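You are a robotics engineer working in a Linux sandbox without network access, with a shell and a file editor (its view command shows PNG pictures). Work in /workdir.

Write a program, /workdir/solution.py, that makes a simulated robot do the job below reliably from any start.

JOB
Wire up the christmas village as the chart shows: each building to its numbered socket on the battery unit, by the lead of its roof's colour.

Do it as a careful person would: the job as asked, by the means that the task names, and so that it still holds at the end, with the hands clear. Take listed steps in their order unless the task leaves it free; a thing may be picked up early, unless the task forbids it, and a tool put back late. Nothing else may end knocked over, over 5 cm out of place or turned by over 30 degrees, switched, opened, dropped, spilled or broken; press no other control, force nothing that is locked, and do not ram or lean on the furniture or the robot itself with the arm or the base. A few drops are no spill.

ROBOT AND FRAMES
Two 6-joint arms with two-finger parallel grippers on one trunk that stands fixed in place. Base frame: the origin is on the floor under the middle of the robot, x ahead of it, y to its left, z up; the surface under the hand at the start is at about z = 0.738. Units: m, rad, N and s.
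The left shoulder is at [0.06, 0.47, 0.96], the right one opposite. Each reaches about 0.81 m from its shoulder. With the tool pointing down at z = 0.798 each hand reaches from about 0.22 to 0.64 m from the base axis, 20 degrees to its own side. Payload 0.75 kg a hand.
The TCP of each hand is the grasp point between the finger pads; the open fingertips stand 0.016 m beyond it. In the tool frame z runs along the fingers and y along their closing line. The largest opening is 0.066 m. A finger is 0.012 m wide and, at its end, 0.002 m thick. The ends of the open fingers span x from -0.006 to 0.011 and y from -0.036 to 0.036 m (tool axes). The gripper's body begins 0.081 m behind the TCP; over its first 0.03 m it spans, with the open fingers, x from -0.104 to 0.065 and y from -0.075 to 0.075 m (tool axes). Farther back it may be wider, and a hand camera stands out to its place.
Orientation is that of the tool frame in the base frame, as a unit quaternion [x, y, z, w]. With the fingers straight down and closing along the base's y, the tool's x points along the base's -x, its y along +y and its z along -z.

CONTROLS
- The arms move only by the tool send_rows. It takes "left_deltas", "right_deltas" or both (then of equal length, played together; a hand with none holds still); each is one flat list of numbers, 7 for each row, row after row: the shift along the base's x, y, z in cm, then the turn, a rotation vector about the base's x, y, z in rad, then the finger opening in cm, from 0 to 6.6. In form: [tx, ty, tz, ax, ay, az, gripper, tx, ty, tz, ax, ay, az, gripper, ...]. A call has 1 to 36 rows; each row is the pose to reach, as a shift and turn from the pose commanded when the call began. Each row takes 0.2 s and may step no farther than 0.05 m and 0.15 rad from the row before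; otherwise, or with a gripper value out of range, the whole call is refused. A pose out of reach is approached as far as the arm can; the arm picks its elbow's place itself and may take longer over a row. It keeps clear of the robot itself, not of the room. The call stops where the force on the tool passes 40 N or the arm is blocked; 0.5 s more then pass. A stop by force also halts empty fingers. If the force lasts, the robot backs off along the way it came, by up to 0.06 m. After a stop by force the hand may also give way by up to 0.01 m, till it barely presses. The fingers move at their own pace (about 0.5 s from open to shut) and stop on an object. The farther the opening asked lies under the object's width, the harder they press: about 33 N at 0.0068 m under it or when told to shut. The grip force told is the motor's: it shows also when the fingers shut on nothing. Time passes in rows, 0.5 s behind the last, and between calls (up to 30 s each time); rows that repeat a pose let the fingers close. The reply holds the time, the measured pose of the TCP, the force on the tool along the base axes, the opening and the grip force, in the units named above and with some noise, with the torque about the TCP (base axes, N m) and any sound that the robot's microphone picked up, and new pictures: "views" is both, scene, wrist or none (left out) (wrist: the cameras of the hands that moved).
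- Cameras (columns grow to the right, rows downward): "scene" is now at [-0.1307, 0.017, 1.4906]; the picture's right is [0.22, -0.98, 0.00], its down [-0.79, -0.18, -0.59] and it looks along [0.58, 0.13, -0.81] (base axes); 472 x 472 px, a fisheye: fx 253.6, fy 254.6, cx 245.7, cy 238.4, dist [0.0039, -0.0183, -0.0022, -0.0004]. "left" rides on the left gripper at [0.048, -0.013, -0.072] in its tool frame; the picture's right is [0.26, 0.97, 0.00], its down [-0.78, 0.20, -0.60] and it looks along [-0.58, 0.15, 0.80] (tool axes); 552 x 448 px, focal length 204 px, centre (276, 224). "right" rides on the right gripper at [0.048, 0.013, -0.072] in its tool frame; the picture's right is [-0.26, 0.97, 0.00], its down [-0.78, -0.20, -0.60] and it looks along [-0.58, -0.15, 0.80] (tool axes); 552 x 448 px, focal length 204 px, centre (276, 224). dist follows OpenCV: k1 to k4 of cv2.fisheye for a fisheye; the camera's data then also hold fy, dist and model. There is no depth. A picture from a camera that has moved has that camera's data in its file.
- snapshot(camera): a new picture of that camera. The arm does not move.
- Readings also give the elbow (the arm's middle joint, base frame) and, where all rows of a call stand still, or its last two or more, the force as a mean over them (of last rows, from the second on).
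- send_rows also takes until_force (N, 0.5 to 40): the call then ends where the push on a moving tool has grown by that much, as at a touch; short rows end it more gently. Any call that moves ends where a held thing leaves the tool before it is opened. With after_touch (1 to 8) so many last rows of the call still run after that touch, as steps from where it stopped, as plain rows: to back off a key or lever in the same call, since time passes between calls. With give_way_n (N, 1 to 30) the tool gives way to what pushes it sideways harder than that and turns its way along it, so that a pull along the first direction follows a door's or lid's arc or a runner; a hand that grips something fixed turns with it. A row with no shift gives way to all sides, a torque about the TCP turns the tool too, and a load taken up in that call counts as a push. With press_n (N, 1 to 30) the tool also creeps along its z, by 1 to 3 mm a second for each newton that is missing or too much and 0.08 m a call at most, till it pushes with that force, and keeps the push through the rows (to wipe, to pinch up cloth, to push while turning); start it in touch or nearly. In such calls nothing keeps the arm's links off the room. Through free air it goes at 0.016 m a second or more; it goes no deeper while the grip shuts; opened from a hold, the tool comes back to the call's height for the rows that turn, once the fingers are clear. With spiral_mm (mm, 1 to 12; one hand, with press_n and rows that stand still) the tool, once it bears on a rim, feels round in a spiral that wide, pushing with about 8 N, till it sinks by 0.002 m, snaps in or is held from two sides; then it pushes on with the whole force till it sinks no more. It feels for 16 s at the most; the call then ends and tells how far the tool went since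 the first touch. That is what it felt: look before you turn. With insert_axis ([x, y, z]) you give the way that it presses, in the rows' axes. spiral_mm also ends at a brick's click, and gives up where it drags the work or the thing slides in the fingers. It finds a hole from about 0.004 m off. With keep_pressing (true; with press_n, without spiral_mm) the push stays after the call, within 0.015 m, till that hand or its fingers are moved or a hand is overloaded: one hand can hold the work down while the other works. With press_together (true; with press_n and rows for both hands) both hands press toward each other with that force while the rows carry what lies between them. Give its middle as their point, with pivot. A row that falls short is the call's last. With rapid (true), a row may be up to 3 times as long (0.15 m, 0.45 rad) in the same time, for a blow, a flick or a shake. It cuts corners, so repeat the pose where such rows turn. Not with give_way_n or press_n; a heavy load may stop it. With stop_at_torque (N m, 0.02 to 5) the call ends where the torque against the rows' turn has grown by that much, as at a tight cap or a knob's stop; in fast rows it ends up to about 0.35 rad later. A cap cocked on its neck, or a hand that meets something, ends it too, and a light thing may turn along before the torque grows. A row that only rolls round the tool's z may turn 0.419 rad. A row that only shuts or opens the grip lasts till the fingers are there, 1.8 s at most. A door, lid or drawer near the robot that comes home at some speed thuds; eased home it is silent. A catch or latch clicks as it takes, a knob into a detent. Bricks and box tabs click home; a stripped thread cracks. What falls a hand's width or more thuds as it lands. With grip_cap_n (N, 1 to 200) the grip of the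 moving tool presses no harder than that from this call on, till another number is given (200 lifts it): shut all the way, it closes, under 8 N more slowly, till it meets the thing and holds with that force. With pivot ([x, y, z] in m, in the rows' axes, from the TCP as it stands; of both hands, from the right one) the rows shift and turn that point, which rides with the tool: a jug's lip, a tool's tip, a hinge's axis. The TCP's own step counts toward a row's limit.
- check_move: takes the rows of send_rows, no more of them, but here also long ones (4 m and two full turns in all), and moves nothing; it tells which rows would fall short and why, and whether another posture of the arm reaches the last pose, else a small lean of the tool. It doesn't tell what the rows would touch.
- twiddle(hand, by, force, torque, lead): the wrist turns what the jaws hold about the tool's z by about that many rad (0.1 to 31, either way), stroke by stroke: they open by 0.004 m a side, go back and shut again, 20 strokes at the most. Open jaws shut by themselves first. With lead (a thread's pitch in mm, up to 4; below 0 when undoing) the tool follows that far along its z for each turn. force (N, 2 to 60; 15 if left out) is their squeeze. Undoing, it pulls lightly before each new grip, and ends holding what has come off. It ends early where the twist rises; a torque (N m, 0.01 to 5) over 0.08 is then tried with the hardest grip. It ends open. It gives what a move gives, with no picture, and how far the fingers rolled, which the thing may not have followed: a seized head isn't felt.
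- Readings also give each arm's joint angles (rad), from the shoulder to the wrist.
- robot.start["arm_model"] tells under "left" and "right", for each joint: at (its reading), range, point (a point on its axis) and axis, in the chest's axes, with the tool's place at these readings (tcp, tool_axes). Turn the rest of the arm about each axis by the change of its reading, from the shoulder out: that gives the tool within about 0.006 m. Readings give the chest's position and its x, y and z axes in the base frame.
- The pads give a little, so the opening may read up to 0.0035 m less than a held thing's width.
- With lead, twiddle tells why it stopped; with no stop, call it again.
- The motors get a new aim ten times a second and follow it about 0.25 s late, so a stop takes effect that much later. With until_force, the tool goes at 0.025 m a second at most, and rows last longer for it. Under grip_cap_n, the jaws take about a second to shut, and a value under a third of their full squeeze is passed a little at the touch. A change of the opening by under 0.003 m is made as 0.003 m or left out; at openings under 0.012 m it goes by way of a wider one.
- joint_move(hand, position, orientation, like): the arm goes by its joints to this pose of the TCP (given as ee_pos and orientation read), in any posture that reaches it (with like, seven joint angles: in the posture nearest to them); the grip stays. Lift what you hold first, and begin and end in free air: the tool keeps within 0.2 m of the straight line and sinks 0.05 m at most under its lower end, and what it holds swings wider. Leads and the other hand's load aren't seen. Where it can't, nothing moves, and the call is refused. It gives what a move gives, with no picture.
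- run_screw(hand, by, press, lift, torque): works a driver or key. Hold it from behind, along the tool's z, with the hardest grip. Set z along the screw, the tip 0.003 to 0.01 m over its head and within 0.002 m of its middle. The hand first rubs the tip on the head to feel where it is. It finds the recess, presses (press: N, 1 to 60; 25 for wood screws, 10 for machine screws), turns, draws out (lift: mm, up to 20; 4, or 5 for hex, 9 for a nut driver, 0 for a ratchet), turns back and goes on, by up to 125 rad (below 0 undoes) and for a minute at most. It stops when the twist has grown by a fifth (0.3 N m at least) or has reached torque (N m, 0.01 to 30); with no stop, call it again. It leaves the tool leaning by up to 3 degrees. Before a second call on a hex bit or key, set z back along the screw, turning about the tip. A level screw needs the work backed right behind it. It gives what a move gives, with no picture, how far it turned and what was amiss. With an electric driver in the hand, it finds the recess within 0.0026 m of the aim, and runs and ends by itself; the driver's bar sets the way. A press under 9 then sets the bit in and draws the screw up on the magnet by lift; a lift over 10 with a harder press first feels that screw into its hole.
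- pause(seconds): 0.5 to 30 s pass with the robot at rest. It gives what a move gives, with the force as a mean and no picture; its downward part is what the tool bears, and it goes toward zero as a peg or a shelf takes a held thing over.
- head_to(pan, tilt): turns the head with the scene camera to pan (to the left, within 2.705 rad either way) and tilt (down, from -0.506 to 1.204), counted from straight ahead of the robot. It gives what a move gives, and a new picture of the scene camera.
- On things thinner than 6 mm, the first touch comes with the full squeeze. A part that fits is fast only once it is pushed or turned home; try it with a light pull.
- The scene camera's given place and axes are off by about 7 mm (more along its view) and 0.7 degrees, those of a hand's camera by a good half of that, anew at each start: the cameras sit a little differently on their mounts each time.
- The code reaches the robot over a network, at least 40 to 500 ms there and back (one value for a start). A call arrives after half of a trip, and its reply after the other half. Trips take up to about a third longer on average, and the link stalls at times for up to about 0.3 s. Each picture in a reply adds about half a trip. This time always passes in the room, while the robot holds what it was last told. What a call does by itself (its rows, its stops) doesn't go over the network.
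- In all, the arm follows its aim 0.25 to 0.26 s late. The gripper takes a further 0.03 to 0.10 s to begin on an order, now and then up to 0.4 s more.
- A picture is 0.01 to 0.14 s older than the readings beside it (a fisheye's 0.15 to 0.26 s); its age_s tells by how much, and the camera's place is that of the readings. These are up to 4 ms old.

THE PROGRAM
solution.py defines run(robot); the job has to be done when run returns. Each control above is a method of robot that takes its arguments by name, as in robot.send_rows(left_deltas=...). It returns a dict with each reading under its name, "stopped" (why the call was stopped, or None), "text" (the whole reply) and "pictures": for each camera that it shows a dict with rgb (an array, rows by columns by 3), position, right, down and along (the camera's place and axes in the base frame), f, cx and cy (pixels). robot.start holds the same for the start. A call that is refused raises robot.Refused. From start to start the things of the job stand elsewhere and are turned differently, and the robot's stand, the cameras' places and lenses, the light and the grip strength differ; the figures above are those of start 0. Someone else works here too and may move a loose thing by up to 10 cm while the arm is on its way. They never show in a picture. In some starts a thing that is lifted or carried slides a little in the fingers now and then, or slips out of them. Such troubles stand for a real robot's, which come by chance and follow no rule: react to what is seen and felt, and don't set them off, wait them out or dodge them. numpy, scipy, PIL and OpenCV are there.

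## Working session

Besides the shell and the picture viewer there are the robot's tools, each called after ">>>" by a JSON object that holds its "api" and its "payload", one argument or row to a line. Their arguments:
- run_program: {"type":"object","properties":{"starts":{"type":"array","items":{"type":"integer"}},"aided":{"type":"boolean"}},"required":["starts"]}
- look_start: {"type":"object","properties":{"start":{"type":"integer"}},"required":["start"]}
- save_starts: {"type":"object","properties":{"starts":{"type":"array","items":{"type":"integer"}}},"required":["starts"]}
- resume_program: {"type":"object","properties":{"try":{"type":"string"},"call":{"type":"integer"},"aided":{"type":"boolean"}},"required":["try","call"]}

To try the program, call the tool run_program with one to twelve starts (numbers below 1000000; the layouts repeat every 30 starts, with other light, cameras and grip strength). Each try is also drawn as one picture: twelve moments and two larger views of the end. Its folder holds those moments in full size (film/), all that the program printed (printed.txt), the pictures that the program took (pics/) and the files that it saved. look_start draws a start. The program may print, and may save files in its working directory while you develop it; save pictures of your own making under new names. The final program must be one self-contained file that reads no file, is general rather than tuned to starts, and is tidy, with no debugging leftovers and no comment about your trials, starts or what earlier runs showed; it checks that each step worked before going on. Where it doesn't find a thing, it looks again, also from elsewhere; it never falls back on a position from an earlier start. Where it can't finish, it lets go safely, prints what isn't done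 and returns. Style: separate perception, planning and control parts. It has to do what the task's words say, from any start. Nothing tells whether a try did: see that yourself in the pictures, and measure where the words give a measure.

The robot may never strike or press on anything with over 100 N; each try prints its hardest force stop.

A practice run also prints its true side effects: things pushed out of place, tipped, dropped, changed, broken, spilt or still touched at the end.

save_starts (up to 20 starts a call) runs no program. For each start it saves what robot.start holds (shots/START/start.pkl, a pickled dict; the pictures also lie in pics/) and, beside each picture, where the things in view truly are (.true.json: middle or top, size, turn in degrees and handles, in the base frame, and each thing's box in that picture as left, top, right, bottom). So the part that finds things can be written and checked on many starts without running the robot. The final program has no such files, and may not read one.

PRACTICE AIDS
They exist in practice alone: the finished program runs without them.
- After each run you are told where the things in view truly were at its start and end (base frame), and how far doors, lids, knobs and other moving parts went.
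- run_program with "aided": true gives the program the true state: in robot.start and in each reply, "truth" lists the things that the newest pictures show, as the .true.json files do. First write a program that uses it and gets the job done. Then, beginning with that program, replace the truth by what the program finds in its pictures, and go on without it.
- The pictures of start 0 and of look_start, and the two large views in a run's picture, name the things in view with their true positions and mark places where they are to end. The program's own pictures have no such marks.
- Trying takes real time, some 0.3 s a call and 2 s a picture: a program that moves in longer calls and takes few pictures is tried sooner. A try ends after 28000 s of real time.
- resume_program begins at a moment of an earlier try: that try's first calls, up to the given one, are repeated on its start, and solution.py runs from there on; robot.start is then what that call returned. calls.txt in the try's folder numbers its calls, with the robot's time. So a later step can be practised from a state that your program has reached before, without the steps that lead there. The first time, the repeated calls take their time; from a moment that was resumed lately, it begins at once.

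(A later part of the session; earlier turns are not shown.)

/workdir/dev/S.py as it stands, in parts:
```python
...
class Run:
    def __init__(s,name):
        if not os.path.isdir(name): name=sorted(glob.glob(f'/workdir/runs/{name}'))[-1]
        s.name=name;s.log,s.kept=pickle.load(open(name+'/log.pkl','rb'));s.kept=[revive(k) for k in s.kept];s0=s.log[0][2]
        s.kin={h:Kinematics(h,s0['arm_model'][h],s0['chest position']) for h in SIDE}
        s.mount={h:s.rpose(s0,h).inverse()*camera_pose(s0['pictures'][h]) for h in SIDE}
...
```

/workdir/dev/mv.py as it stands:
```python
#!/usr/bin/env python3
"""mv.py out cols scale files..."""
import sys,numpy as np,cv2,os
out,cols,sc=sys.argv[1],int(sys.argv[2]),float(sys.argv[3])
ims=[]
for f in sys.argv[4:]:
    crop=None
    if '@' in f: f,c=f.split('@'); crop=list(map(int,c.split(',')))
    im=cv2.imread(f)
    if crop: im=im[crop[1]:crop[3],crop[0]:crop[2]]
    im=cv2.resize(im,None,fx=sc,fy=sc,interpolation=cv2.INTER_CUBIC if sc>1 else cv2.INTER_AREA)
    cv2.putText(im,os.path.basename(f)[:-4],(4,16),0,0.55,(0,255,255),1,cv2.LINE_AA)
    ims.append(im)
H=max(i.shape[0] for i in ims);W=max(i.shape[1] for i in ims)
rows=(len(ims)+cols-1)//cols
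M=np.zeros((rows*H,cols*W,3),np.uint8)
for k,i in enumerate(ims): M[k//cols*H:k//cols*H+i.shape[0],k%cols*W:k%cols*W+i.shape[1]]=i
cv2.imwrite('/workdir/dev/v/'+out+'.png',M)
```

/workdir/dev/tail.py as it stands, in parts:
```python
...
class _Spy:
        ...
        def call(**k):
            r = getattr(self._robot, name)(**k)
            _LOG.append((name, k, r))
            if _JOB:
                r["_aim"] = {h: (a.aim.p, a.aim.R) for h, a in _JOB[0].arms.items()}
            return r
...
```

```bash
cd /workdir && cat src/33_buildings.py src/34_plugs.py
```

```text
# ----------------------------------------------------------------------------
# Perception: the buildings and the chart
# ----------------------------------------------------------------------------

def find_holes(patch):
    """The places of small, round, dark holes in something white, the clearest first."""
    x, y = patch.stencil(0.009)
    radius, bearing = np.hypot(x, y), np.arctan2(y, x)
    pale, bright = patch.rgb.min(-1), patch.rgb.max(-1)
    rim = (radius > HOLE_RADIUS + 0.002) & (radius < 0.008)
    sectors = np.array([mean_over(pale, rim & (np.cos(bearing - a) > 0.9)) for a in np.arange(8) * np.pi / 4])
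    score = (sectors.min(0) - mean_over(bright, radius < HOLE_RADIUS - 0.0013)) / (mean_over(bright, rim) + 25)
    return patch.place(peaks(score * (mean_over(patch.seen, rim) > 0.99), 0.15, int(0.012 / patch.cell)))


def dark_middle(view, place):
    """The middle of the hole that lies about this place."""
    for _ in range(2):
        patch = Patch(view, Pose(place), 0.006, 0.006, 0.0002)
        grey, radius = patch.rgb.mean(-1), np.linalg.norm(patch.points - place, axis=-1)
        light, dark = np.median(grey[(radius > 0.0055) & (radius < 0.0075)]), np.percentile(grey, 5)
        weight = np.clip((light - grey) / max(light - dark, 1) - 0.3, 0, 0.3) * (radius < 0.0055) + 1e-9
        place = np.tensordot(weight / weight.sum(), patch.points, 2)
    return place


def base_yaw(view, hole):
    """The turn of a building, from the edges of the part of its base that lies before the house."""
    patch = Patch(view, Pose(hole), 0.08, 0.08, 0.001)
    pale = cv2.GaussianBlur(cv2.morphologyEx(patch.rgb.min(-1), cv2.MORPH_CLOSE,
                                             cv2.getStructuringElement(cv2.MORPH_ELLIPSE, (9, 9))), (0, 0), 1.5)
    slopes = np.dstack(np.gradient(pale)) * patch.seen[..., None]

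    def outline(yaw):
        x, y, _ = np.moveaxis(Pose.level(hole, yaw).to_local(patch.points), -1, 0)
        along, across = slopes @ heading(yaw)[:2], slopes @ heading(yaw + np.pi / 2)[:2]
        edges = [(along, -x, abs(y) < 0.04, 0.026), (-across, y, abs(x + 0.003) < 0.024, 0.044),
                 (across, -y, abs(x + 0.003) < 0.024, 0.044)]
        return sum(np.convolve(np.histogram(out[part], 24, (least, least + 0.024), weights=rise[part])[0],
                               [1, 2, 1]).max() for rise, out, part, least in edges)

    return max(np.radians(np.arange(-44, 45, 2)), key=outline)


@dataclass
class BuildingSeen:
    view: View
    frame: Pose
    white: np.ndarray
    colour: str


def find_buildings(view, middle, half_x, half_y):
    """The buildings about a place on the bases' level: a hole in a white base, a roof behind it."""
    found = []
    for hole in find_holes(Patch(view, Pose(middle), half_x, half_y, 0.001)):
        around = Patch(view, Pose(hole), 0.014, 0.014, 0.001)
        white = np.median(around.rgb, (0, 1))
        plain = np.abs(around.rgb - white).max(-1) < 0.15 * white.max()
        if (plain & around.seen).mean() < 0.72 or white.min() < 0.55 * white.max():
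            continue
        hole = dark_middle(view, hole)
        frame = Pose.level(hole, base_yaw(view, hole))
        slope = Patch(view, frame * Pose([0.044, 0, 0.064], turn([0, -np.pi / 4, 0])), 0.005, 0.034, 0.001)
        shares = {name: np.mean(coloured(slope.rgb / white, name) & slope.seen) for name in COLOURS}
        if slope.seen.mean() > 0.7 and max(shares.values()) > 0.12:
            found.append(BuildingSeen(view, frame, white, max(shares, key=shares.get)))
    return found


def read_chart(view, middle):
    """The colours of the chart's rows from socket 1 down, read off the drawn plugs and roofs, or None."""
    patch = Patch(view, Pose(middle, turn([0, -CHART_SLOPE, 0])), 0.24, 0.4, 0.002)
    paper = cv2.morphologyEx(patch.rgb, cv2.MORPH_CLOSE, np.ones((17, 17), np.uint8)) + 1
    ratio, pale = cv2.blur(patch.rgb / paper, (9, 3)), paper / view.white
    spots = peaks(np.ptp(ratio, axis=-1) * patch.seen * (pale.min(-1) > 0.75 * pale.max(-1)), 0.12, 7)[:60]
    readings = Counter()
    for top, bottom in product(spots, spots):
        height, slant = top - bottom
        gaps = np.linalg.norm((np.linspace(top, bottom, SOCKETS)[:, None] - spots) * [1, 0.5], axis=-1)
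        if 55 < height < 130 and abs(slant) < 0.35 * height and gaps.min(1).max() < 3.5:
            readings[tuple(colour_name(ratio[tuple(spot)]) for spot in spots[gaps.argmin(1)])] += 1
    return next((list(colours) for colours, count in readings.most_common()
                 if count > 1 and set(colours) == set(COLOURS)), None)
# ----------------------------------------------------------------------------
# Perception: the plugs
# ----------------------------------------------------------------------------

def plug_outline():
    """Points round a plug's coloured part: x toward the pin, y, a rim's height, the outward x and y."""
    def rim(x, y):
        return x, y, np.sqrt(PLUG_RADIUS**2 - y**2), np.sign(x), 0

    half = ([(x, PLUG_RADIUS, 0, 0, 1) for x in np.linspace(-0.0115, 0.0115, 12)]
            + [(x, 0.0042 + 0.15 * (x + BODY_HALF), 0, 0, 1) for x in np.linspace(-0.0215, -0.0155, 5)]
            + [rim(BODY_HALF, y) for y in np.linspace(0.0005, 0.0048, 5)]
            + [rim(-BODY_HALF, 0.0052)] * 2)
    return np.vstack([half, np.multiply(half, [1, -1, 1, 1, -1])])


OUTLINE = np.array([[*row, 0.3 * row[0]] for row in plug_outline()])
OUTLINE_IN_HAND = np.array([[*row, row[0] - 0.003 * row[3]] for row in plug_outline() if not -0.012 < row[0] < 0.007])
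LEAST_PLUG_SCORE = 0.2
SCATTER = np.vstack([np.zeros(5), np.random.default_rng(0).uniform(-1, 1, (300, 5))])


def outline_scores(lens, tints, middles, axes, outline, gap):
    """How well the pictures show a plug at each of many poses, given in the camera's frame."""
    x, y, rim, out_x, out_y, core_x = outline.T
    behind = np.sum(middles * axes, -1, keepdims=True)
    facing = unit(behind * axes - middles)
    frames = np.stack([axes, np.cross(facing, axes), facing], 1)
    z = rim * np.sign((x + behind) * out_x)
    spots = [(x + gap * out_x, y + gap * out_y), (x - gap * out_x, y - gap * out_y), (core_x, 0.3 * y)]
    pixels = [lens.pixels(middles[:, None] + np.stack(np.broadcast_arrays(*spot, z), -1) @ frames) for spot in spots]
    scores = []
    for image in tints:
        outer, inner, core = (sample(image, part) for part in pixels)
        outside, inside = np.linalg.norm(outer - core, axis=-1), np.linalg.norm(inner - core, axis=-1)
        scores.append(np.mean((outside - inside) / (outside + inside + 0.1), -1))
    return np.mean(scores, 0)


def fit_plug(lens, tints, guess, shifts, swings, gaps, outline=OUTLINE):
    """Move a plug, in the camera's frame, onto its outline in the pictures, in ever finer steps.

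    The rows of shifts (up to three) and swings (up to two) tell how far its middle and axis may move.
    """
    middle, axis, scale = guess.middle, guess.axis, 1.0
    for gap in gaps:
        middles = middle + scale * SCATTER[:, :len(shifts)] @ shifts
        axes = unit(axis + scale * SCATTER[:, 3:3 + len(swings)] @ swings)
        scores = outline_scores(lens, tints, middles, axes, outline, gap)
        best = np.argsort(-scores)[:4]
        middle, axis, scale = middles[best].mean(0), unit(axes[best].mean(0)), scale * 0.55
    return Plug(guess.colour, middle, axis, float(scores[best].mean()))


def judged(view, plug):
    """The plug with its colour, and a score from 0 to 1 for a plain, vivid body, a sleeve and a bare pin."""
    facing = np.cross(plug.axis, np.cross(view.camera.p - plug.middle, plug.axis))
    patch = Patch(view, Pose(plug.middle, frame_from(facing, plug.axis)), 0.03, 0.03, 0.001)
    x, y = patch.stencil(0.0295)
    body, pin = (abs(x) < 0.0105) & (abs(y) < 0.0035), (abs(x - 0.0195) < 0.003) & (abs(y) < 0.0015)
    tints, ratio, colour = tint(patch.rgb), patch.rgb / view.white, np.median(patch.rgb[body], 0)
    unlike, vivid = np.linalg.norm(tints - tint(colour), axis=-1), np.ptp(ratio, axis=-1) / (ratio.max(-1) + 0.1)
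    flanks = min(np.median(unlike[(abs(x) < 0.012) & (abs(y - side) < 0.0025)]) for side in (-0.01, 0.01)) + 1e-3
    plain = 1 - (np.percentile(unlike[body], 60) + 0.02) / flanks
    sleeve = 1 - np.percentile(unlike[(abs(x + 0.0185) < 0.003) & (abs(y) < 0.0015)], 30) / flanks
    surroundings = tint(Patch(view, Pose(plug.middle), 0.12, 0.12, 0.008).rgb)
    rare = np.percentile(np.linalg.norm(surroundings - tint(colour), axis=-1), 10)
    name = colour_name(colour / view.white)
    strong = np.ptp(colour / view.white) / np.ptp(COLOURS[name]) if name else 0
    bare = 1 - np.percentile(vivid[pin], 30) / (np.median(vivid[body]) + 1e-3)
    proud = min(np.linalg.norm(tints[pin] - np.median(tints[np.roll(pin, side, 1)], 0), axis=-1).mean()
                for side in (-6, 6))
    cues = np.array([plug.score, plain, sleeve, rare, bare, proud, strong])
    score = np.clip(cues / [0.5, 0.75, 0.7, 0.22, 0.65, 0.4, 0.75], 0, 1).prod()
    return Plug(name, plug.middle, plug.axis, float(score))


def find_blobs(patch, white):
    """The places of coloured spots that are thicker than a cord."""
    ground = cv2.medianBlur(patch.rgb.astype(np.uint8), 27).astype(np.float32)
    ratio = patch.rgb / white
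    strength = np.linalg.norm(tint(patch.rgb) - tint(ground), axis=-1) * (np.ptp(ratio, axis=-1) > 0.1)
    thick = cv2.morphologyEx(strength, cv2.MORPH_OPEN, cv2.getStructuringElement(cv2.MORPH_ELLIPSE, (5, 5)))
    return patch.place(peaks(cv2.GaussianBlur(thick, (0, 0), 3) * patch.seen, 0.06, 6))


def lying_plug(view, place):
    """The likeliest plug that lies level about this place, in any direction."""
    camera, lens, tints = view.camera, view.lens, [view.tint]
    grid = np.array(list(product(np.linspace(-0.016, 0.016, 9), (-0.003, 0, 0.003), [0])))
    frames = [Pose.level(place, yaw) for yaw in np.radians(np.arange(0, 360, 15))]
    middles = camera.to_local(np.vstack([frame.to_world(grid) for frame in frames]))
    axes = np.repeat([frame.R[:, 0] @ camera.R for frame in frames], len(grid), 0)
    scores = outline_scores(lens, tints, middles, axes, OUTLINE, 0.0025)
    gaps, found = np.linspace(0.0022, min(0.002, 1.3 * middles[0, 2] / lens.focal[0]), 4), []
    least = max(0.15, 0.6 * scores.max())
    while not found or (len(found) < 5 and found[-1].score < 0.7 and scores.max() > least):
        guess = Plug(None, middles[scores.argmax()], axes[scores.argmax()])
        scores[(axes @ guess.axis > 0.5) & (np.linalg.norm(middles - guess.middle, axis=1) < 0.007)] = -1
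        plug = fit_plug(lens, tints, guess, 0.004 * camera.R[:2], [0.25 * np.cross(camera.R[2], guess.axis)], gaps)
        found.append(judged(view, plug.carried(camera)))
    return max(found, key=lambda plug: plug.score)


def resting_place(view, place, village):
    """Where a plug lies that is seen in the direction of this place; None if something upright is there."""
    eye = view.camera.p

    def on_ray(height):
        return eye + np.multiply.outer((height - eye[2]) / (place[2] - eye[2]), place - eye)

    top = max(flat.top for flat in village.flats() if flat.covers(on_ray(flat.top + PLUG_RADIUS)))
    ray = on_ray(top + np.arange(PLUG_RADIUS, 0.09, 0.004))
    return ray[0] if all(block.distance(ray).min() > 0.003 for block in village.uprights()) else None


def in_plain_sight(view, place):
    down = place - view.camera.p
    around = place + 0.018 * np.array([heading(yaw) for yaw in np.arange(6) * np.pi / 3])
    return np.hypot(*down[:2]) < -down[2] and view.shows(around)


def find_plugs(view, village):
    """The loose plugs under a hand's camera."""
    below = np.r_[view.camera.p[:2], village.table + PLUG_RADIUS]
    radius = view.camera.p[2] - below[2]
    found = []
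    for blob in find_blobs(Patch(view, Pose(below), radius, radius, 0.0015), view.white):
        place = resting_place(view, blob, village) if in_plain_sight(view, blob) else None
        if place is not None:
            found.append(lying_plug(view, place))
    return [plug for plug in found if plug.score > LEAST_PLUG_SCORE
            and plug is max((other for other in found if np.linalg.norm(other.middle - plug.middle) < 0.011),
                            key=lambda other: other.score)]


def refind_plug(view, plug):
    """A closer look at a plug that was seen before; None if it isn't there."""
    across = np.cross(UP, plug.axis)
    for aside in (0, 0.008, -0.008):
        found = lying_plug(view, plug.middle + aside * across)
        if found.colour == plug.colour and found.score > LEAST_PLUG_SCORE:
            return found
    return None


def held_plug(views, mount, guess):
    """How a plug sits between the fingers, in the tool's frame, from views in which it sits the same."""
    lens, tints = views[0].lens, [view.tint for view in views]
    plug = Plug(guess.colour, guess.middle * [1, 0, 1], guess.axis).carried(mount.inverse())
    deeper = np.cross(mount.R[1], plug.axis)
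    plug = fit_plug(lens, tints, plug, np.array([0.006 * plug.axis, 0.006 * deeper]), [0.25 * deeper],
                    (0.0015, 0.0012, 0.001), OUTLINE_IN_HAND)
    plug = fit_plug(lens, tints, plug, np.array([0.001 * plug.axis, 0.003 * unit(plug.middle), 0.0005 * mount.R[1]]),
                    [0.12 * deeper], (0.0008, 0.0007, 0.0006, 0.0006), OUTLINE_IN_HAND)
    return plug.carried(mount)
```

```bash
cd /workdir && for s in 0 1 2 3; do echo == $s; grep -h "SETBACK\|RECOVERY\|INSERT\|PICK\| home \|LAY" runs/017_start$s/notes.txt | sed -e 's/Plug(colour=//; s/middle=array//; s/axis=array//; s/score=.*)//' | cut -c1-150 | head -60; done | head -130
```

```text
== 0
[108 None] PICK left 'red', ([0.2956, 0.2447, 0.7413]), ([-0.3219, -0.9468,  0.    ]),  [48.  0.] 1.478128545223967
[117 186.7] SETBACK red lead at the building the left arm did not arrive: stopped in row 1 (left hand): the force on the tool passed its limit at 55 N
[124 None] PICK left 'red', ([0.2924, 0.2433, 0.7413]), ([-0.3016, -0.9534,  0.    ]),  [48.  0.] 1.4741964202487108
[132 211.2] SETBACK red lead at the building the left arm did not arrive: stopped in row 1 (left hand): the force on the tool passed its limit at 48 N
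[139 None] PICK left 'blue', ([0.2969, 0.1405, 0.7413]), ([ 0.0386, -0.9993,  0.    ]),  [48.  0.] 1.4644456786811062
[149 None] INSERT blue lead at the building [0.5758 0.2633 0.7533] 8 1.078445626991126
[150 241.4] SETBACK blue lead at the building the left arm can't go there: it found no way there; nothing moved
[151 244.3] LAY left 'blue', ([0.3877, 0.2381, 0.7413]), ([ 0.5  , -0.866,  0.   ]), 
[162 None] PICK left 'blue', ([0.3878, 0.2411, 0.7413]), ([ 0.515 , -0.8572, -0.    ]),  [48.  0.] 1.495831225816627
[172 None] INSERT blue lead at the building [0.5758 0.2633 0.7533] 8 0.8312871744250052
[172 None] SETBACK blue lead at the building the left arm can't go there: it found no way there; nothing moved
[173 286.3] LAY left 'blue', ([0.3877, 0.2681, 0.7413]), ([ 0.5  , -0.866,  0.   ]), 
[184 None] PICK left 'yellow', ([0.4823, 0.2362, 0.7413]), ([-0.0767, -0.9971, -0.    ]),  [48.  0.] 1.7276298515010169
[194 None] INSERT yellow lead at the building [0.5401 0.1282 0.7533] -58 1.0966227112321507
[211 359.3] SETBACK yellow lead at the building the left arm did not arrive: stopped in row 1 (left hand): it sank and bears again, or is held from tw
[212 361.9] LAY left 'yellow', ([0.4877, 0.2081, 0.7413]), ([-0.1736, -0.9848,  0.    ]), 
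[226 None] PICK left 'yellow', ([0.4389, 0.2321, 0.7413]), ([-0.6666, -0.7454,  0.    ]),  [48.  0.] 1.6339267182418413
[236 None] INSERT yellow lead at the building [0.5401 0.1282 0.7533] -58 1.2358998079156442
[245 None] SETBACK yellow lead at the building the socket is not to be seen
[246 419.9] LAY left 'yellow', ([0.4877, 0.2681, 0.7413]), ([-0.1736, -0.9848,  0.    ]), 
[246 419.9] RECOVERY FAILED the left arm can't go there: it found no way there; nothing moved
[262 None] PICK right 'purple', ([ 0.4286, -0.1688,  0.7413]), ([-0.4048,  0.9144, -0.    ]),  [53.  0.] 2.5753517748220363
[272 None] SETBACK purple lead at the building the left hand can't bring the plug to its socket
[273 467.0] LAY right 'purple', ([ 0.4477, -0.2119,  0.7413]), ([-0.1736,  0.9848,  0.    ]), 
[285 None] PICK right 'purple', ([ 0.4508, -0.2118,  0.7413]), ([-0.1541,  0.9881,  0.    ]),  [48.  0.] 1.6639050816158723
[295 None] SETBACK purple lead at the building the left hand can't bring the plug to its socket
[296 506.8] LAY right 'purple', ([ 0.4477, -0.2419,  0.7413]), ([-0.1736,  0.9848,  0.    ]), 
[307 None] PICK right 'orange', ([ 0.3454, -0.1637,  0.7413]), ([0.2768, 0.9609, 0.    ]),  [48.  0.] 1.5180862510362714
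[317 None] SETBACK orange lead at the building the left hand can't bring the plug to its socket
[318 547.0] LAY right 'orange', ([ 0.3277, -0.1819,  0.7413]), ([0.1736, 0.9848, 0.    ]), 
[329 None] PICK right 'orange', ([ 0.3859, -0.1702,  0.7413]), ([ 0.0963,  0.9954, -0.    ]),  [48.  0.] 1.615614945260623
[339 None] SETBACK orange lead at the building the left hand can't bring the plug to its socket
[340 586.2] LAY right 'orange', ([ 0.3877, -0.2119,  0.7413]), ([0.1736, 0.9848, 0.    ]), 
[351 None] PICK right 'green', ([ 0.2805, -0.0729,  0.7413]), ([-0.4892,  0.8722, -0.    ]),  [48.  0.] 4.353941585432748
[361 None] SETBACK green lead at the building the left hand can't bring the plug to its socket
[362 625.9] LAY right 'green', ([ 0.3077, -0.1219,  0.7413]), ([-0.5  ,  0.866,  0.   ]), 
[373 None] PICK right 'green', ([ 0.3102, -0.1227,  0.7413]), ([-0.596,  0.803,  0.   ]),  [48.  0.] 1.570786948716658
[383 None] SETBACK green lead at the building the left hand can't bring the plug to its socket
[384 663.5] LAY right 'green', ([ 0.3277, -0.1219,  0.7413]), ([-0.5  ,  0.866,  0.   ]), 
[396 None] PICK left 'blue', ([0.3879, 0.2676, 0.7413]), ([ 0.7094, -0.7048, -0.    ]),  [48.  0.] 1.5550564204963477
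[407 None] INSERT blue lead at the battery unit [0.4135 0.1571 0.7713] -10 1.8056331219346315
[407 None] SETBACK blue lead at the battery unit the left arm can't go there: it found no way there; nothing moved
[408 706.6] LAY left 'blue', ([0.3677, 0.2981, 0.7413]), ([ 0.5  , -0.866,  0.   ]), 
[419 None] PICK left 'blue', ([0.3355, 0.1392, 0.7413]), ([-0.0464, -0.9989,  0.    ]),  [48. 26.] 4.038456094710852
[429 None] INSERT blue lead at the battery unit [0.4135 0.1571 0.7713] -4 3.3829196838429834
[429 None] SETBACK blue lead at the battery unit the left arm can't go there: it found no way there; nothing moved
[430 747.8] LAY left 'blue', ([0.3077, 0.1481, 0.7413]), ([ 0.1736, -0.9848,  0.    ]), 
[443 None] PICK right 'orange', ([ 0.3257, -0.1855,  0.7413]), ([ 0.1765,  0.9843, -0.    ]),  [48.  0.] 1.7496102862201275
[453 None] INSERT orange lead at the battery unit [ 0.4418 -0.0409  0.7713] 20 0.04386490844928604
[473 None]   home [  6.4   5.6 -21.5]
[484 None] SETBACK red lead at the battery unit the plug or its socket is out of reach
[491 None] SETBACK red lead at the battery unit the plug or its socket is out of reach
[500 None] PICK right 'purple', ([ 0.449 , -0.2394,  0.7413]), ([-0.1048,  0.9945,  0.    ]),  [48.  0.] 1.887518928231835
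[510 None] INSERT purple lead at the battery unit [0.4305 0.0383 0.7713] 14 0.01096622711232151
[526 934.6] SETBACK purple lead at the battery unit the right arm did not arrive: stopped in row 1 (right hand): it sank and bears again, or is held f
[527 937.2] LAY right 'purple', ([0.3277, 0.0881, 0.7413]), ([-0.1736,  0.9848,  0.    ]), 
[543 None] SETBACK purple lead at the battery unit the plug or its socket is out of reach
[550 None] PICK right 'yellow', ([ 0.2949, -0.0212,  0.7413]), ([ 0.8575,  0.5144, -0.    ]),  [48.  0.] 1.8268224978156424
[551 977.0] SETBACK yellow lead at the battery unit the right arm can't go there: it found no way there; nothing moved
[558 None] PICK right 'yellow', ([ 0.2943, -0.0215,  0.7413]), ([0.8635, 0.5043, 0.    ]),  [48.  0.] 1.824997140614739
== 1
[112 179.9] PICK left 'red', ([0.2577, 0.0676, 0.7472]), ([-0.1597, -0.9872,  0.    ]),  [48.  0.] 1.3178854565417708
[120 192.2] SETBACK red lead at the building the left arm did not arrive: stopped in row 1 (left hand): the force on the tool passed its limit at 43 N
[127 None] PICK left 'red', ([0.2555, 0.0637, 0.7472]), ([-0.1952, -0.9808, -0.    ]),  [48.  0.] 1.3330634928587026
[135 216.6] SETBACK red lead at the building the left arm did not arrive: stopped in row 1 (left hand): the force on the tool passed its limit at 48 N
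[142 None] PICK left 'blue', ([0.3523, 0.1219, 0.7472]), ([-0.6679, -0.7443, -0.    ]),  [48.  0.] 1.4055661253451541
[152 None] INSERT blue lead at the building [0.5252 0.0884 0.7592] 8 0.04386490844928604
[175 None]   home [ 15.8  -2.8 -21.1]
[183 None] PICK left 'yellow', ([0.425 , 0.083 , 0.7472]), ([-0.0892, -0.996 , -0.    ]),  [48.  0.] 4.675227472919314
[193 None] INSERT yellow lead at the building [ 0.5195 -0.0758  0.7592] -33 0.8909661841354011
[214 375.6] SETBACK yellow lead at the building the left arm did not arrive: left hand out of reach, approached as far as the arm can
[215 378.2] LAY left 'yellow', ([0.4455, 0.0081, 0.7472]), ([ 0.1736, -0.9848,  0.    ]), 
[216 380.2] RECOVERY FAILED the left arm can't go there: it found no way there; nothing moved
[221 None] SETBACK yellow lead at the building the plug or its socket is out of reach
[230 None] PICK right 'purple', ([ 0.3987, -0.3435,  0.7472]), ([0.2237, 0.9747, 0.    ]),  [48.  0.] 1.660092396172374
[240 None] INSERT purple lead at the building [ 0.5002 -0.4949  0.7592] 11 0.01096622711232151
[242 423.8] SETBACK purple lead at the building the right arm can't go there: it found no way there; nothing moved
[243 426.8] LAY right 'purple', ([ 0.4255, -0.4119,  0.7472]), ([0.5  , 0.866, 0.   ]), 
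[254 None] PICK right 'purple', ([ 0.4298, -0.4115,  0.7472]), ([0.507 , 0.8619, 0.    ]),  [48.  0.] 1.6812766940988824
[264 None] INSERT purple lead at the building [ 0.5002 -0.4949  0.7592] 17 0.0
[283 None]   home [  8.5   1.3 -12. ]
[291 None] PICK right 'orange', ([ 0.3581, -0.2855,  0.7472]), ([-0.0269,  0.9996,  0.    ]),  [48.  0.] 1.3889829064782884
[301 None] INSERT orange lead at the building [ 0.4955 -0.3329  0.7592] 6 0.01096622711232151
[302 523.1] SETBACK orange lead at the building the right arm can't go there: it found no way there; nothing moved
[303 526.1] LAY right 'orange', ([ 0.3855, -0.3219,  0.7472]), ([0.1736, 0.9848, 0.    ]), 
[314 None] PICK right 'orange', ([ 0.3898, -0.3172,  0.7472]), ([-0.1071,  0.9943, -0.    ]),  [48.  0.] 1.5534185478181752
[324 None] INSERT orange lead at the building [ 0.4955 -0.3329  0.7592] -6 0.01096622711232151
[325 563.6] SETBACK orange lead at the building the right arm can't go there: it found no way there; nothing moved
[326 566.6] LAY right 'orange', ([ 0.3855, -0.3219,  0.7472]), ([0.1736, 0.9848, 0.    ]), 
[337 None] PICK right 'green', ([ 0.2687, -0.3212,  0.7472]), ([-0.2749,  0.9615,  0.    ]),  [48.  0.] 1.8919521683310694
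[345 598.0] SETBACK green lead at the building the right arm did not arrive: stopped in row 1 (right hand): the force on the tool passed its limit at 
[352 None] PICK right 'green', ([ 0.267 , -0.3217,  0.7472]), ([-0.2698,  0.9629, -0.    ]),  [48.  0.] 2.157002042885762
[360 622.0] SETBACK green lead at the building the right arm did not arrive: stopped in row 1 (right hand): the force on the tool passed its limit at 
[369 None] PICK left 'blue', ([0.3856, 0.1531, 0.7472]), ([-0.9381,  0.3464,  0.    ]),  [57. 26.] 6.814906745735217
[380 None] INSERT blue lead at the battery unit [ 0.3679 -0.0135  0.7772] 16 2.9044633404279745
[394 687.4] SETBACK blue lead at the battery unit the left arm did not arrive: stopped in row 1 (left hand): it sank and bears again, or is held from 
[395 690.0] LAY left 'blue', ([0.3655, 0.0681, 0.7472]), ([-0.766 , -0.6428,  0.    ]), 
[408 None] PICK left 'blue', ([0.3697, 0.067 , 0.7472]), ([-0.8781, -0.4785, -0.    ]),  [48. 13.] 2.571048866279365
[419 None] INSERT blue lead at the battery unit [ 0.3679 -0.0135  0.7772] 10 0.0
[441 None]   home [ 10.9   1.3 -16.4]
[452 None] PICK right 'orange', ([ 0.3236, -0.2985,  0.7472]), ([-0.2952,  0.9554, -0.    ]),  [48.  0.] 1.8024873681388804
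[462 None] INSERT orange lead at the battery unit [ 0.4032 -0.2103  0.7772] 10 0.0
[463 818.0] SETBACK orange lead at the battery unit the right arm can't go there: it found no way there; nothing moved
[464 821.0] LAY right 'orange', ([ 0.3255, -0.2619,  0.7472]), ([0.1736, 0.9848, 0.    ]), 
[475 None] PICK right 'orange', ([ 0.3924, -0.311 ,  0.7472]), ([-0.3502,  0.9367,  0.    ]),  [53.  0.] 2.7410310181986013
[485 None] INSERT orange lead at the battery unit [ 0.4032 -0.2103  0.7772] 28 0.5871430415493613
[486 858.2] SETBACK orange lead at the battery unit the right arm can't go there: it found no way there; nothing moved
[487 861.2] LAY right 'orange', ([ 0.3655, -0.2919,  0.7472]), ([0.1736, 0.9848, 0.    ]), 
[500 None] PICK left 'red', ([0.2538, 0.0634, 0.7472]), ([-0.1414, -0.9899,  0.    ]),  [ 48. -13.] 3.2375334394676605
[510 None] INSERT red lead at the battery unit [ 0.382  -0.0922  0.7772] -14 0.4500420009060063
[530 None]   home [  4.   -1.2 -20.2]
[532 951.4] SETBACK red lead at the battery unit the left arm did not arrive: left hand out of reach, approached as far as the arm can
[534 953.8] RECOVERY FAILED the left arm did not arrive: left hand out of reach, approached as far as the arm can
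[539 None] PICK left 'red', ([0.2157, 0.0695, 0.7472]), ([-0.6875, -0.7262,  0.    ]),  [48.  0.] 1.873246797459147
[549 None] INSERT red lead at the battery unit [ 0.382  -0.0922  0.7772] -14 0.6631830686829848
[557 None] SETBACK red lead at the battery unit the socket is not to be seen
[558 989.8] LAY left 'red', ([ 0.2855, -0.1119,  0.7472]), ([ 0.766 , -0.6428,  0.    ]), 
[558 989.8] RECOVERY FAILED the left arm can't go there: it found no way there; nothing moved
[568 None] PICK right 'purple', ([ 0.4305, -0.3388,  0.7472]), ([ 0.1038,  0.9946, -0.    ]),  [48.  0.] 2.099350394573919
[579 None] INSERT purple lead at the battery unit [ 0.3891 -0.1316  0.7772] -32 0.5373451285037539
[603 None]   home [ 4.6 -1.2 -6.7]
== 2
[111 None] PICK left 'red', ([0.3265, 0.1509, 0.7349]), ([ 0.4861, -0.8739,  0.    ]),  [48.  0.] 1.718313882572082
[121 None] INSERT red lead at the building [0.5664 0.4429 0.7469] 33 0.9723260321408722
[121 None] SETBACK red lead at the building the left arm can't go there: it found no way there; nothing moved
[122 157.5] LAY left 'red', ([0.3496, 0.1791, 0.7349]), ([ 0.5  , -0.866,  0.   ]), 
[133 None] PICK left 'red', ([0.2887, 0.13  , 0.7349]), ([ 0.6375, -0.7704,  0.    ]),  [48.  0.] 2.2834564406976106
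[134 174.8] SETBACK red lead at the building the left arm can't go there: it found no way there; nothing moved
[141 None] PICK left 'blue', ([0.3962, 0.2747, 0.7349]), ([-0.1025, -0.9947,  0.    ]),  [48.  0.] 1.5874009121013977
```

```bash
cd /workdir && awk '/^\[45[3-9] |^\[46[0-9] |^\[47[0-6] /' runs/017_start0/notes.txt | cut -c1-220; echo; awk '/^\[15[2-9] |^\[16[0-9] |^\[17[0-8] /' runs/017_start1/notes.txt | cut -c1-220; sed -n '150,152p' runs/017_start0/calls.txt | cut -c1-400; ls runs/017_start1/pics | sed -n '70,100p' | tr '\n' ' '
```

```text
[453 None]   held [-1.9 -0.9 14.3] 35.6 0.32
[453 None] INSERT orange lead at the battery unit [ 0.4418 -0.0409  0.7713] 20 0.04386490844928604
[456 795.1]  go right 2 [ 59.  27.  98. -42.  33.  70.]
[457 None]   held [-2.8 -0.8 15.3] 38.2 0.51
[457 None]   hole [0.6 0.  0. ] [442.4 -40.9 771.3]
[458 797.7]   glide [0.2 1.2 0.8] [ -41.  108. -109.  -62.  -39.   21.] [ 1.  1. -3. -4.  0. -0.]
[459 None]   held [-2.9 -0.9 15.4] 39.6 0.5
[459 None]   hole [-0.2 -0.   0. ] [441.9 -41.  771.7]
[460 800.1]   glide [-0.2 -0.9 -0.3] [   5.   62.   32. -174.  -60.  194.] [-1. -4.  5. -1. -7. -1.]
[461 None]   held [-2.3 -0.8 14.1] 38.2 0.54
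[461 None]   hole [0.3 0.1 0. ] [441.5 -41.1 772.3]
[462 802.3]   glide [-0.8 -0.2 -0.5] [ -4.  22. -25.  54.   6. -53.] [  1.  -3.   8. -15.  -6.  13.]
[462 802.3]   off [-0.7 -0.2  3.5]
[463 803.8]   glide [ 0.4 -0.3  0.1] [ 0.  0. -0. -8. -0.  7.] [ 0.  0. -3.  5.  5. -5.]
[463 803.8]   off [ 0.3 -0.5  4.1]
[464 806.4]   glide [0.8 1.3 5.2] [  1.  29.  -1. -45. -15.  51.] [  1. -11.   2.  -7.  -0.   2.]
[464 806.4]   entered [ 1.1  1.5 -3.6] [-5.2, -5.4, 8.3]
[466 824.0]   spiral False [ 2.3 -0.  -6.7] ['the right tool went since the first touch [0.0005, -0.0019, -0.0036]']
[468 827.3]   press 12 False [ 3.4  0.3 -7. ] [0.4, -4.1, 11.8]
[469 830.1]   press 16 False [  8.3   2.  -12. ] [3.4, -1.3, 13.9]
[470 833.0]   press 20 False [  9.8   2.8 -14.2] [-3.8, -7.6, 22.5]
[471 835.9]   press 24 False [ 10.3   3.4 -14.3] [-5.5, -7.8, 23.6]
[472 838.7]   press 28 False [ 11.9   5.7 -14.4] [-8.7, -12.0, 30.3]
[473 None]   held [ 5.7  0.9 16.4] 40.7 0.32
[473 None]   home [  6.4   5.6 -21.5]
[475 843.2]   glide [-21.   -8.8 -46. ] [  46. -203.  133.  141.   57. -123.] [ 20.  62.  38.   9. -20.  29.]

[152 None]   held [ 0.   0.6 16.7] 51.1 0.57
[152 None] INSERT blue lead at the building [0.5252 0.0884 0.7592] 8 0.04386490844928604
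[157 252.2]  go left 4 [ 58.  40.  84. -65.  52. 107.]
[158 None]   held [ 0.1  0.4 15.9] 50.2 0.56
[158 None]   hole [ 0.1 -0.1  0. ] [525.3  88.4 759.2]
[159 254.8]   glide [0.2 0.6 0.1] [ -77.   82. -110.   22.  -49.  -82.] [-1.  0. -1.  6.  1. -5.]
[160 None]   held [-0.2  0.5 16.6] 47.7 0.6
[160 None]   hole [0.2 0.  0. ] [525.8  88.5 758.9]
[161 257.2]   glide [-0.4  0.2 -1.2] [ -9.  62. -20.  17. -36.   8.] [-0.  3.  0. -2.  2.  3.]
[162 None]   held [-0.   0.5 16.3] 50.9 0.51
[162 None]   hole [-0.1  0.2  0. ] [525.7  88.6 758.9]
[163 259.3]   glide [-0.   1.5 -0.9] [ 12.  24.  13. -98.   9. 100.] [-0.  1.  1.  4.  4. -1.]
[163 259.3]   off [-0.1  1.6  3.1]
[164 260.8]   glide [-0.4  0.3 -1. ] [ 0.  0.  0. -2. -7.  2.] [ 1.  2. -0.  4. -1. -3.]
[164 260.8]   off [-0.5  0.3  1.9]
[165 262.2]   glide [ 0.1  0.  -0.1] [ 0.  0.  0. -5. -1.  3.] [ 2.  2. -1. -4. -0.  1.]
[165 262.2]   off [0.2 0.1 2.4]
[166 264.6]   glide [ 1.7 -2.5  7.2] [  0.  25.  -6. -17.  -7.  25.] [  1. -11.   1.  -6.  -4.  -3.]
[166 264.6]   entered [ 2.  -2.9 -1.7] [-4.9, 4.1, 6.5]
[168 282.2]   spiral False [ 8.9 -2.1 -4.4] ['the left tool went since the first touch [0.0062, 0.0011, -0.0028]']
[170 285.6]   press 12 False [ 9.4 -2.1 -4.6] [-3.5, 3.9, 13.8]
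[171 288.5]   press 16 False [13.3 -1.7 -7.1] [-0.7, 3.8, 14.0]
[172 291.3]   press 20 False [ 19.6  -1.1 -14.1] [-1.2, 4.0, 18.2]
[173 294.2]   press 24 False [ 20.6  -0.9 -15.7] [-9.2, 9.2, 24.8]
[174 297.0]   press 28 False [ 21.2  -1.4 -15.8] [-11.9, 12.2, 30.0]
[175 None]   held [ 6.9  0.1 15.7] 53.3 0.28
[175 None]   home [ 15.8  -2.8 -21.1]
[177 301.5]   glide [-20.    3.4 -50.4] [  71. -176.  149.   57.   60.  -18.] [ 17.  68.  26.  28. -36.  22.]
150 241.4 s joint_move
151 244.3 s send_rows
152 246.7 s joint_move
1040_left.png 1042_left.json 1042_left.png 1045_scene.json 1045_scene.png 1049_left.json 1049_left.png 1053_left.json 1053_left.png 1055_left.json 1055_left.png 1058_left.json 1058_left.png 1060_scene.json 1060_scene.png 1064_left.json 1064_left.png 1067_scene.json 1067_scene.png 1071_left.json 1071_left.png 1074_scene.json 1074_scene.png 1077_scene.json 1077_scene.png 108_left.json 108_left.png 111_left.json 111_left.png 116_left.json 116_left.png 
```

```bash
cd /workdir && P=runs/017_start1/pics; ls $P | grep -E '^1[5-8][0-9]_.*png' | tr '\n' ' '; python3 dev/mv.py a 3 1 $P/158_left.png $P/162_left.png $P/167_left.png $P/169_left.png $P/175_left.png $P/178_left.png
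```

```text
151_scene.png 155_left.png 160_left.png 162_left.png 168_scene.png 172_left.png 177_left.png 179_left.png 183_left.png [ WARN:0@0.006] global loadsave.cpp:275 findDecoder imread_('runs/017_start1/pics/158_left.png'): can't open/read file: check file path/integrity
Traceback (most recent call last):
  File "/workdir/dev/mv.py", line 11, in <module>
    im=cv2.resize(im,None,fx=sc,fy=sc,interpolation=cv2.INTER_CUBIC if sc>1 else cv2.INTER_AREA)
cv2.error: OpenCV(4.12.0) /io/opencv/modules/imgproc/src/resize.cpp:4208: error: (-215:Assertion failed) !ssize.empty() in function 'resize'
```

View /workdir/dev/v/a.png

```text
The path /workdir/dev/v/a.png does not exist. Please provide a valid path.
```

```bash
cd /workdir && awk '$2>=250 && $2<=303' runs/017_start1/calls.txt | tr '\n' ';'; cat dev/mv.py; P=runs/017_start1/pics; ls $P | grep -E '^(1[5-9][0-9]|20[0-9])_.*png' | tr '\n' ' '; cat $P/183_left.json | head -c 600
```

```text
156 250.9 s joint_move;157 252.2 s pause;158 252.6 s snapshot;159 254.8 s send_rows;160 255.2 s snapshot;161 257.2 s send_rows;162 257.5 s snapshot;163 259.3 s send_rows;164 260.8 s send_rows;165 262.2 s send_rows;166 264.6 s send_rows;167 265.1 s snapshot;168 282.2 s send_rows;169 282.6 s snapshot;170 285.6 s send_rows;171 288.5 s send_rows;172 291.3 s send_rows;173 294.2 s send_rows;174 297.0 s send_rows;175 297.3 s snapshot;176 299.1 s send_rows;177 301.5 s send_rows;178 301.8 s snapshot;179 302.4 s snapshot;#!/usr/bin/env python3
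"""mv.py out cols scale files..."""
import sys,numpy as np,cv2,os
out,cols,sc=sys.argv[1],int(sys.argv[2]),float(sys.argv[3])
ims=[]
for f in sys.argv[4:]:
    crop=None
    if '@' in f: f,c=f.split('@'); crop=list(map(int,c.split(',')))
    im=cv2.imread(f)
    if crop: im=im[crop[1]:crop[3],crop[0]:crop[2]]
    im=cv2.resize(im,None,fx=sc,fy=sc,interpolation=cv2.INTER_CUBIC if sc>1 else cv2.INTER_AREA)
    cv2.putText(im,os.path.basename(f)[:-4],(4,16),0,0.55,(0,255,255),1,cv2.LINE_AA)
    ims.append(im)
H=max(i.shape[0] for i in ims);W=max(i.shape[1] for i in ims)
rows=(len(ims)+cols-1)//cols
M=np.zeros((rows*H,cols*W,3),np.uint8)
for k,i in enumerate(ims): M[k//cols*H:k//cols*H+i.shape[0],k%cols*W:k%cols*W+i.shape[1]]=i
cv2.imwrite('/workdir/dev/v/'+out+'.png',M)
151_scene.png 155_left.png 160_left.png 162_left.png 168_scene.png 172_left.png 177_left.png 179_left.png 183_left.png 190_left.png 192_left.png 194_left.png 200_left.png 203_left.png 209_left.png {"position": [0.3942, 0.1551, 0.8949], "right": [-0.8402, 0.526, 0.1321], "down": [0.5187, 0.8504, -0.0876], "along": [-0.1585, -0.005, -0.9873], "f": 203.6, "cx": 276.0, "cy": 224.0, "age_s": 0.053}
```

```bash
cd /workdir && cat > dev/pic.py <<'E'
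#!/usr/bin/env python3
"""pic.py run call... -> picture files"""
import sys,glob,os
run='/workdir/runs/'+sys.argv[1]
calls=[l.split() for l in open(run+'/calls.txt')]
shots=[int(c[0]) for c in calls if c[0].isdigit() and c[3] in('snapshot','head_to')]
pics=sorted((f for f in glob.glob(run+'/pics/*.png') if not os.path.basename(f).startswith('000')),key=lambda f:int(os.path.basename(f).split('_')[0]))
print(len(shots),len(pics),file=sys.stderr)
print(*[pics[shots.index(int(c))] for c in sys.argv[2:]])
E
chmod +x dev/pic.py; F=$(dev/pic.py 017_start1 158 162 167 169 175 178); echo $F; python3 dev/mv.py a 3 1 $F
```

```text
/workdir/runs/017_start1/pics/190_left.png /workdir/runs/017_start1/pics/194_left.png /workdir/runs/017_start1/pics/200_left.png /workdir/runs/017_start1/pics/203_left.png /workdir/runs/017_start1/pics/209_left.png /workdir/runs/017_start1/pics/213_left.png252 252
```

View /workdir/dev/v/a.png

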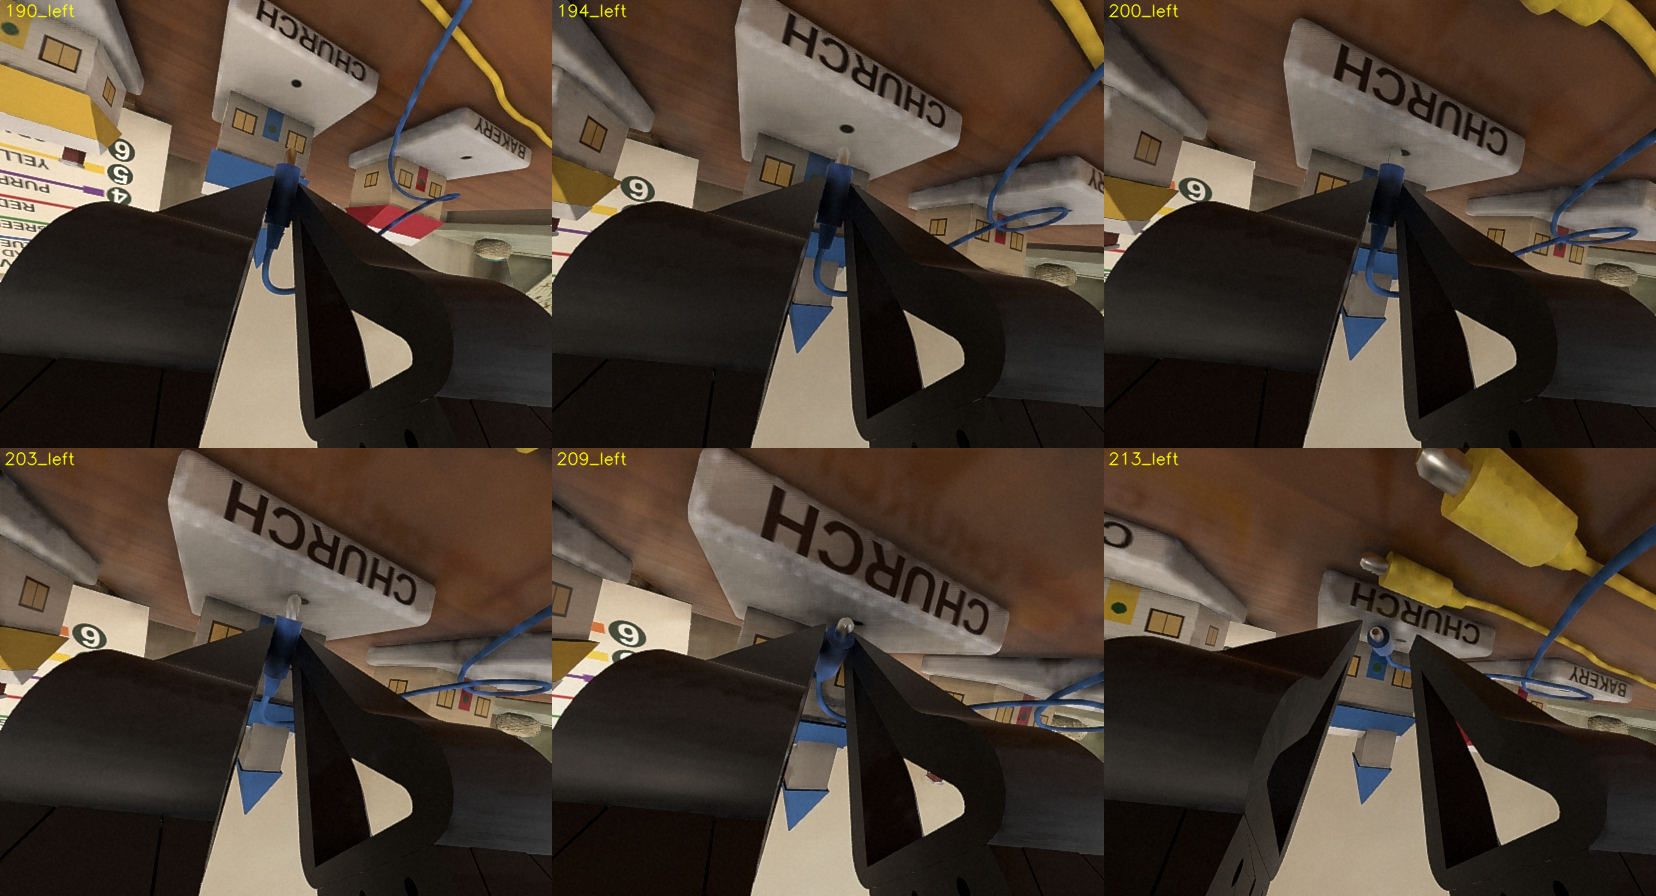

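```bash
cd /workdir && F=$(dev/pic.py 017_start0 453 461 465 467 473 476); G=""; for f in $F; do G="$G $f@170,60,410,290"; done; python3 dev/mv.py a 3 2 $G; grep -h "press\|spiral\|entered\| home " runs/017_start[23]/notes.txt | cut -c1-100 | head -70
```

```text
[209 275.8]   entered [ 2.2 -1.1 -3.3] [-2.6, 1.2, 3.9]
[248 339.6]   entered [ 1.5 -1.5 -5.4] [-3.9, 1.9, 2.5]
[250 342.2]   press 12 False [ 6.8 -4.4 -5.1] [-5.3, 3.6, 12.0]
[251 344.8]   press 16 False [11.2 -4.5 -6.7] [-4.3, 4.2, 15.8]
[252 347.4]   press 20 False [ 19.9  -4.7 -13.8] [0.7, 3.0, 17.0]
[253 349.9]   press 24 False [ 22.9  -4.8 -18.1] [-7.9, 6.0, 25.7]
[254 352.5]   press 28 False [ 23.1  -4.8 -18.2] [-13.2, 9.0, 29.6]
[255 None]   home [ 22.3  -5.6 -19.8]
[288 392.2]   entered [ 2.8  0.8 -2.7] [-4.9, -1.4, 5.6]
[290 409.0]   spiral False [ 1.2  0.8 -3.6] ['the right tool went since the first touch [-0.0029, -0
[292 411.6]   press 12 False [ 1.5  0.7 -3.7] [-1.9, 3.0, 13.5]
[293 414.2]   press 16 False [ 2.1  0.2 -3.7] [-2.3, 2.7, 16.1]
[294 416.7]   press 20 False [ 3.6 -1.  -4.6] [-5.0, -1.3, 20.1]
[295 419.3]   press 24 False [ 11.4  -6.7 -15.2] [-6.3, -1.4, 26.0]
[296 421.9]   press 28 False [ 11.6  -6.9 -15.4] [-11.9, -3.0, 30.7]
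[297 None]   home [  7.5  -3.8 -22. ]
[327 460.5]   entered [ 2.8  0.9 -1.6] [-6.0, -2.8, 7.3]
[329 477.3]   spiral False [ 6.8  4.4 -2.5] ['the right tool went since the first touch [0.0033, 0.0
[331 480.0]   press 12 False [ 6.6  4.1 -2.6] [-4.5, 1.1, 12.2]
[332 482.5]   press 16 False [ 7.3  3.9 -2.7] [-5.5, -0.1, 17.0]
[333 485.1]   press 20 False [12.6  1.  -7.3] [0.2, 0.0, 15.5]
[334 487.6]   press 24 False [ 16.4  -0.5 -11.8] [-10.9, -2.6, 24.9]
[335 490.2]   press 28 False [ 16.6  -0.6 -11.9] [-14.5, -3.7, 30.0]
[336 None]   home [ 26.9  -6.2 -11.4]
[366 528.8]   entered [ 2.1  0.9 -3.3] [-3.3, -2.9, 4.4]
[368 546.0]   spiral False [ 2.1  1.6 -4.2] ['the right tool went since the first touch [-0.0018, -0
[370 548.7]   press 12 False [ 2.3  1.5 -4.2] [-2.9, 2.2, 11.6]
[371 551.2]   press 16 False [ 3.3  2.  -4.6] [-3.8, -0.7, 15.7]
[372 553.8]   press 20 False [ 10.3   2.4 -10.4] [2.1, 1.5, 16.4]
[373 556.3]   press 24 False [ 13.2   2.7 -15.3] [-6.6, -4.0, 24.4]
[374 558.9]   press 28 False [ 14.    2.9 -15.4] [-11.8, -5.6, 29.5]
[375 None]   home [ 11.7   3.9 -17.7]
[568 809.9]   entered [ 0.5  0.8 -2.7] [-6.5, -7.9, 9.2]
[570 822.6]   spiral False [-4.  -5.8 -2.4] ['the right tool went since the first touch [-0.0054, -0
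[572 825.2]   press 12 False [-4.  -5.8 -2.4] [-0.7, -1.3, 13.6]
[573 827.8]   press 16 False [-3.9 -5.8 -2.3] [-3.1, -3.0, 16.3]
[574 830.3]   press 20 False [-3.7 -5.7 -2.3] [-6.2, -7.0, 20.7]
[575 832.9]   press 24 False [  9.3  -8.  -15.7] [5.7, 0.7, 14.8]
[576 835.5]   press 28 False [  9.9  -7.9 -16. ] [-5.9, -9.8, 29.8]
[577 None]   home [ 11.4  -7.  -21.7]
[1130 1550.6]   entered [ 1.9 -2.2 -2.6] [-2.9, 3.7, 7.3]
[1132 1567.5]   spiral False [ 4.1 -1.6 -6.7] ['the left tool went since the first touch [0.0018, 0.
[1134 1570.1]   press 12 False [ 6.4 -1.6 -8.5] [-1.4, 3.6, 11.8]
[1135 1572.7]   press 16 False [ 12.   -1.4 -14.8] [-0.9, 2.0, 16.2]
[1136 1575.2]   press 20 False [ 12.3  -1.5 -14.8] [-5.2, 5.1, 20.1]
[1137 1577.8]   press 24 False [ 12.7  -1.6 -14.8] [-8.7, 7.1, 25.6]
[1138 1580.3]   press 28 False [ 13.9  -2.2 -14.8] [-12.0, 9.4, 29.8]
[1139 None]   home [ 10.3  -2.7 -22.2]
[136 197.8]   entered [ 2.9  0.3 -2.9] [-4.7, 2.0, 5.1]
[138 215.0]   spiral False [ -0.2  -2.6 -11.6] ['the left tool went since the first touch [-0.0041, 
[140 218.0]   press 12 False [  2.   -2.2 -14.9] [-0.9, 0.6, 10.8]
[141 220.7]   press 16 False [  3.2  -2.2 -16.2] [-3.8, 0.5, 16.7]
[142 223.4]   press 20 False [  4.4  -2.1 -16.4] [-11.9, 1.8, 20.4]
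[143 226.1]   press 24 False [  7.2  -2.6 -16.5] [-11.8, 1.2, 24.1]
[144 228.8]   press 28 False [ 12.1  -3.9 -16.7] [-15.6, 4.5, 29.8]
[145 None]   home [  6.1  -6.  -22.4]
[199 308.4]   entered [ 2.4 -1.5 -3.1] [-4.2, 2.1, 5.4]
[201 325.9]   spiral False [ 9.1 -0.9 -4.7] ['the left tool went since the first touch [0.006, 0.001
[203 328.9]   press 12 False [ 9.3 -0.8 -4.7] [-4.2, 3.2, 12.9]
[204 331.6]   press 16 False [10.7 -0.4 -5. ] [-6.1, 2.6, 16.0]
[205 334.3]   press 20 False [ 18.3   1.4 -11. ] [1.6, 2.1, 17.2]
[206 337.0]   press 24 False [ 23.    2.  -17.2] [-7.1, 7.0, 24.0]
[207 339.7]   press 28 False [ 23.4   2.1 -17.4] [-14.4, 8.6, 30.8]
[208 None]   home [ 26.8   2.2 -19.7]
[264 421.5]   entered [ 1.7 -1.9 -2.9] [-3.8, 3.6, 5.2]
[266 439.1]   spiral False [ 9.1 -4.3 -4.1] ['the left tool went since the first touch [0.006, -0.00
[268 442.1]   press 12 False [ 9.5 -4.5 -4.1] [-3.6, 2.3, 13.4]
[269 444.8]   press 16 False [10.4 -4.5 -4.2] [-5.3, 5.4, 16.0]
[270 447.5]   press 20 False [18.5 -4.5 -9.4] [0.2, 2.6, 16.1]
[271 450.2]   press 24 False [ 23.6  -5.  -16.9] [-6.7, 7.2, 23.3]242 242
```

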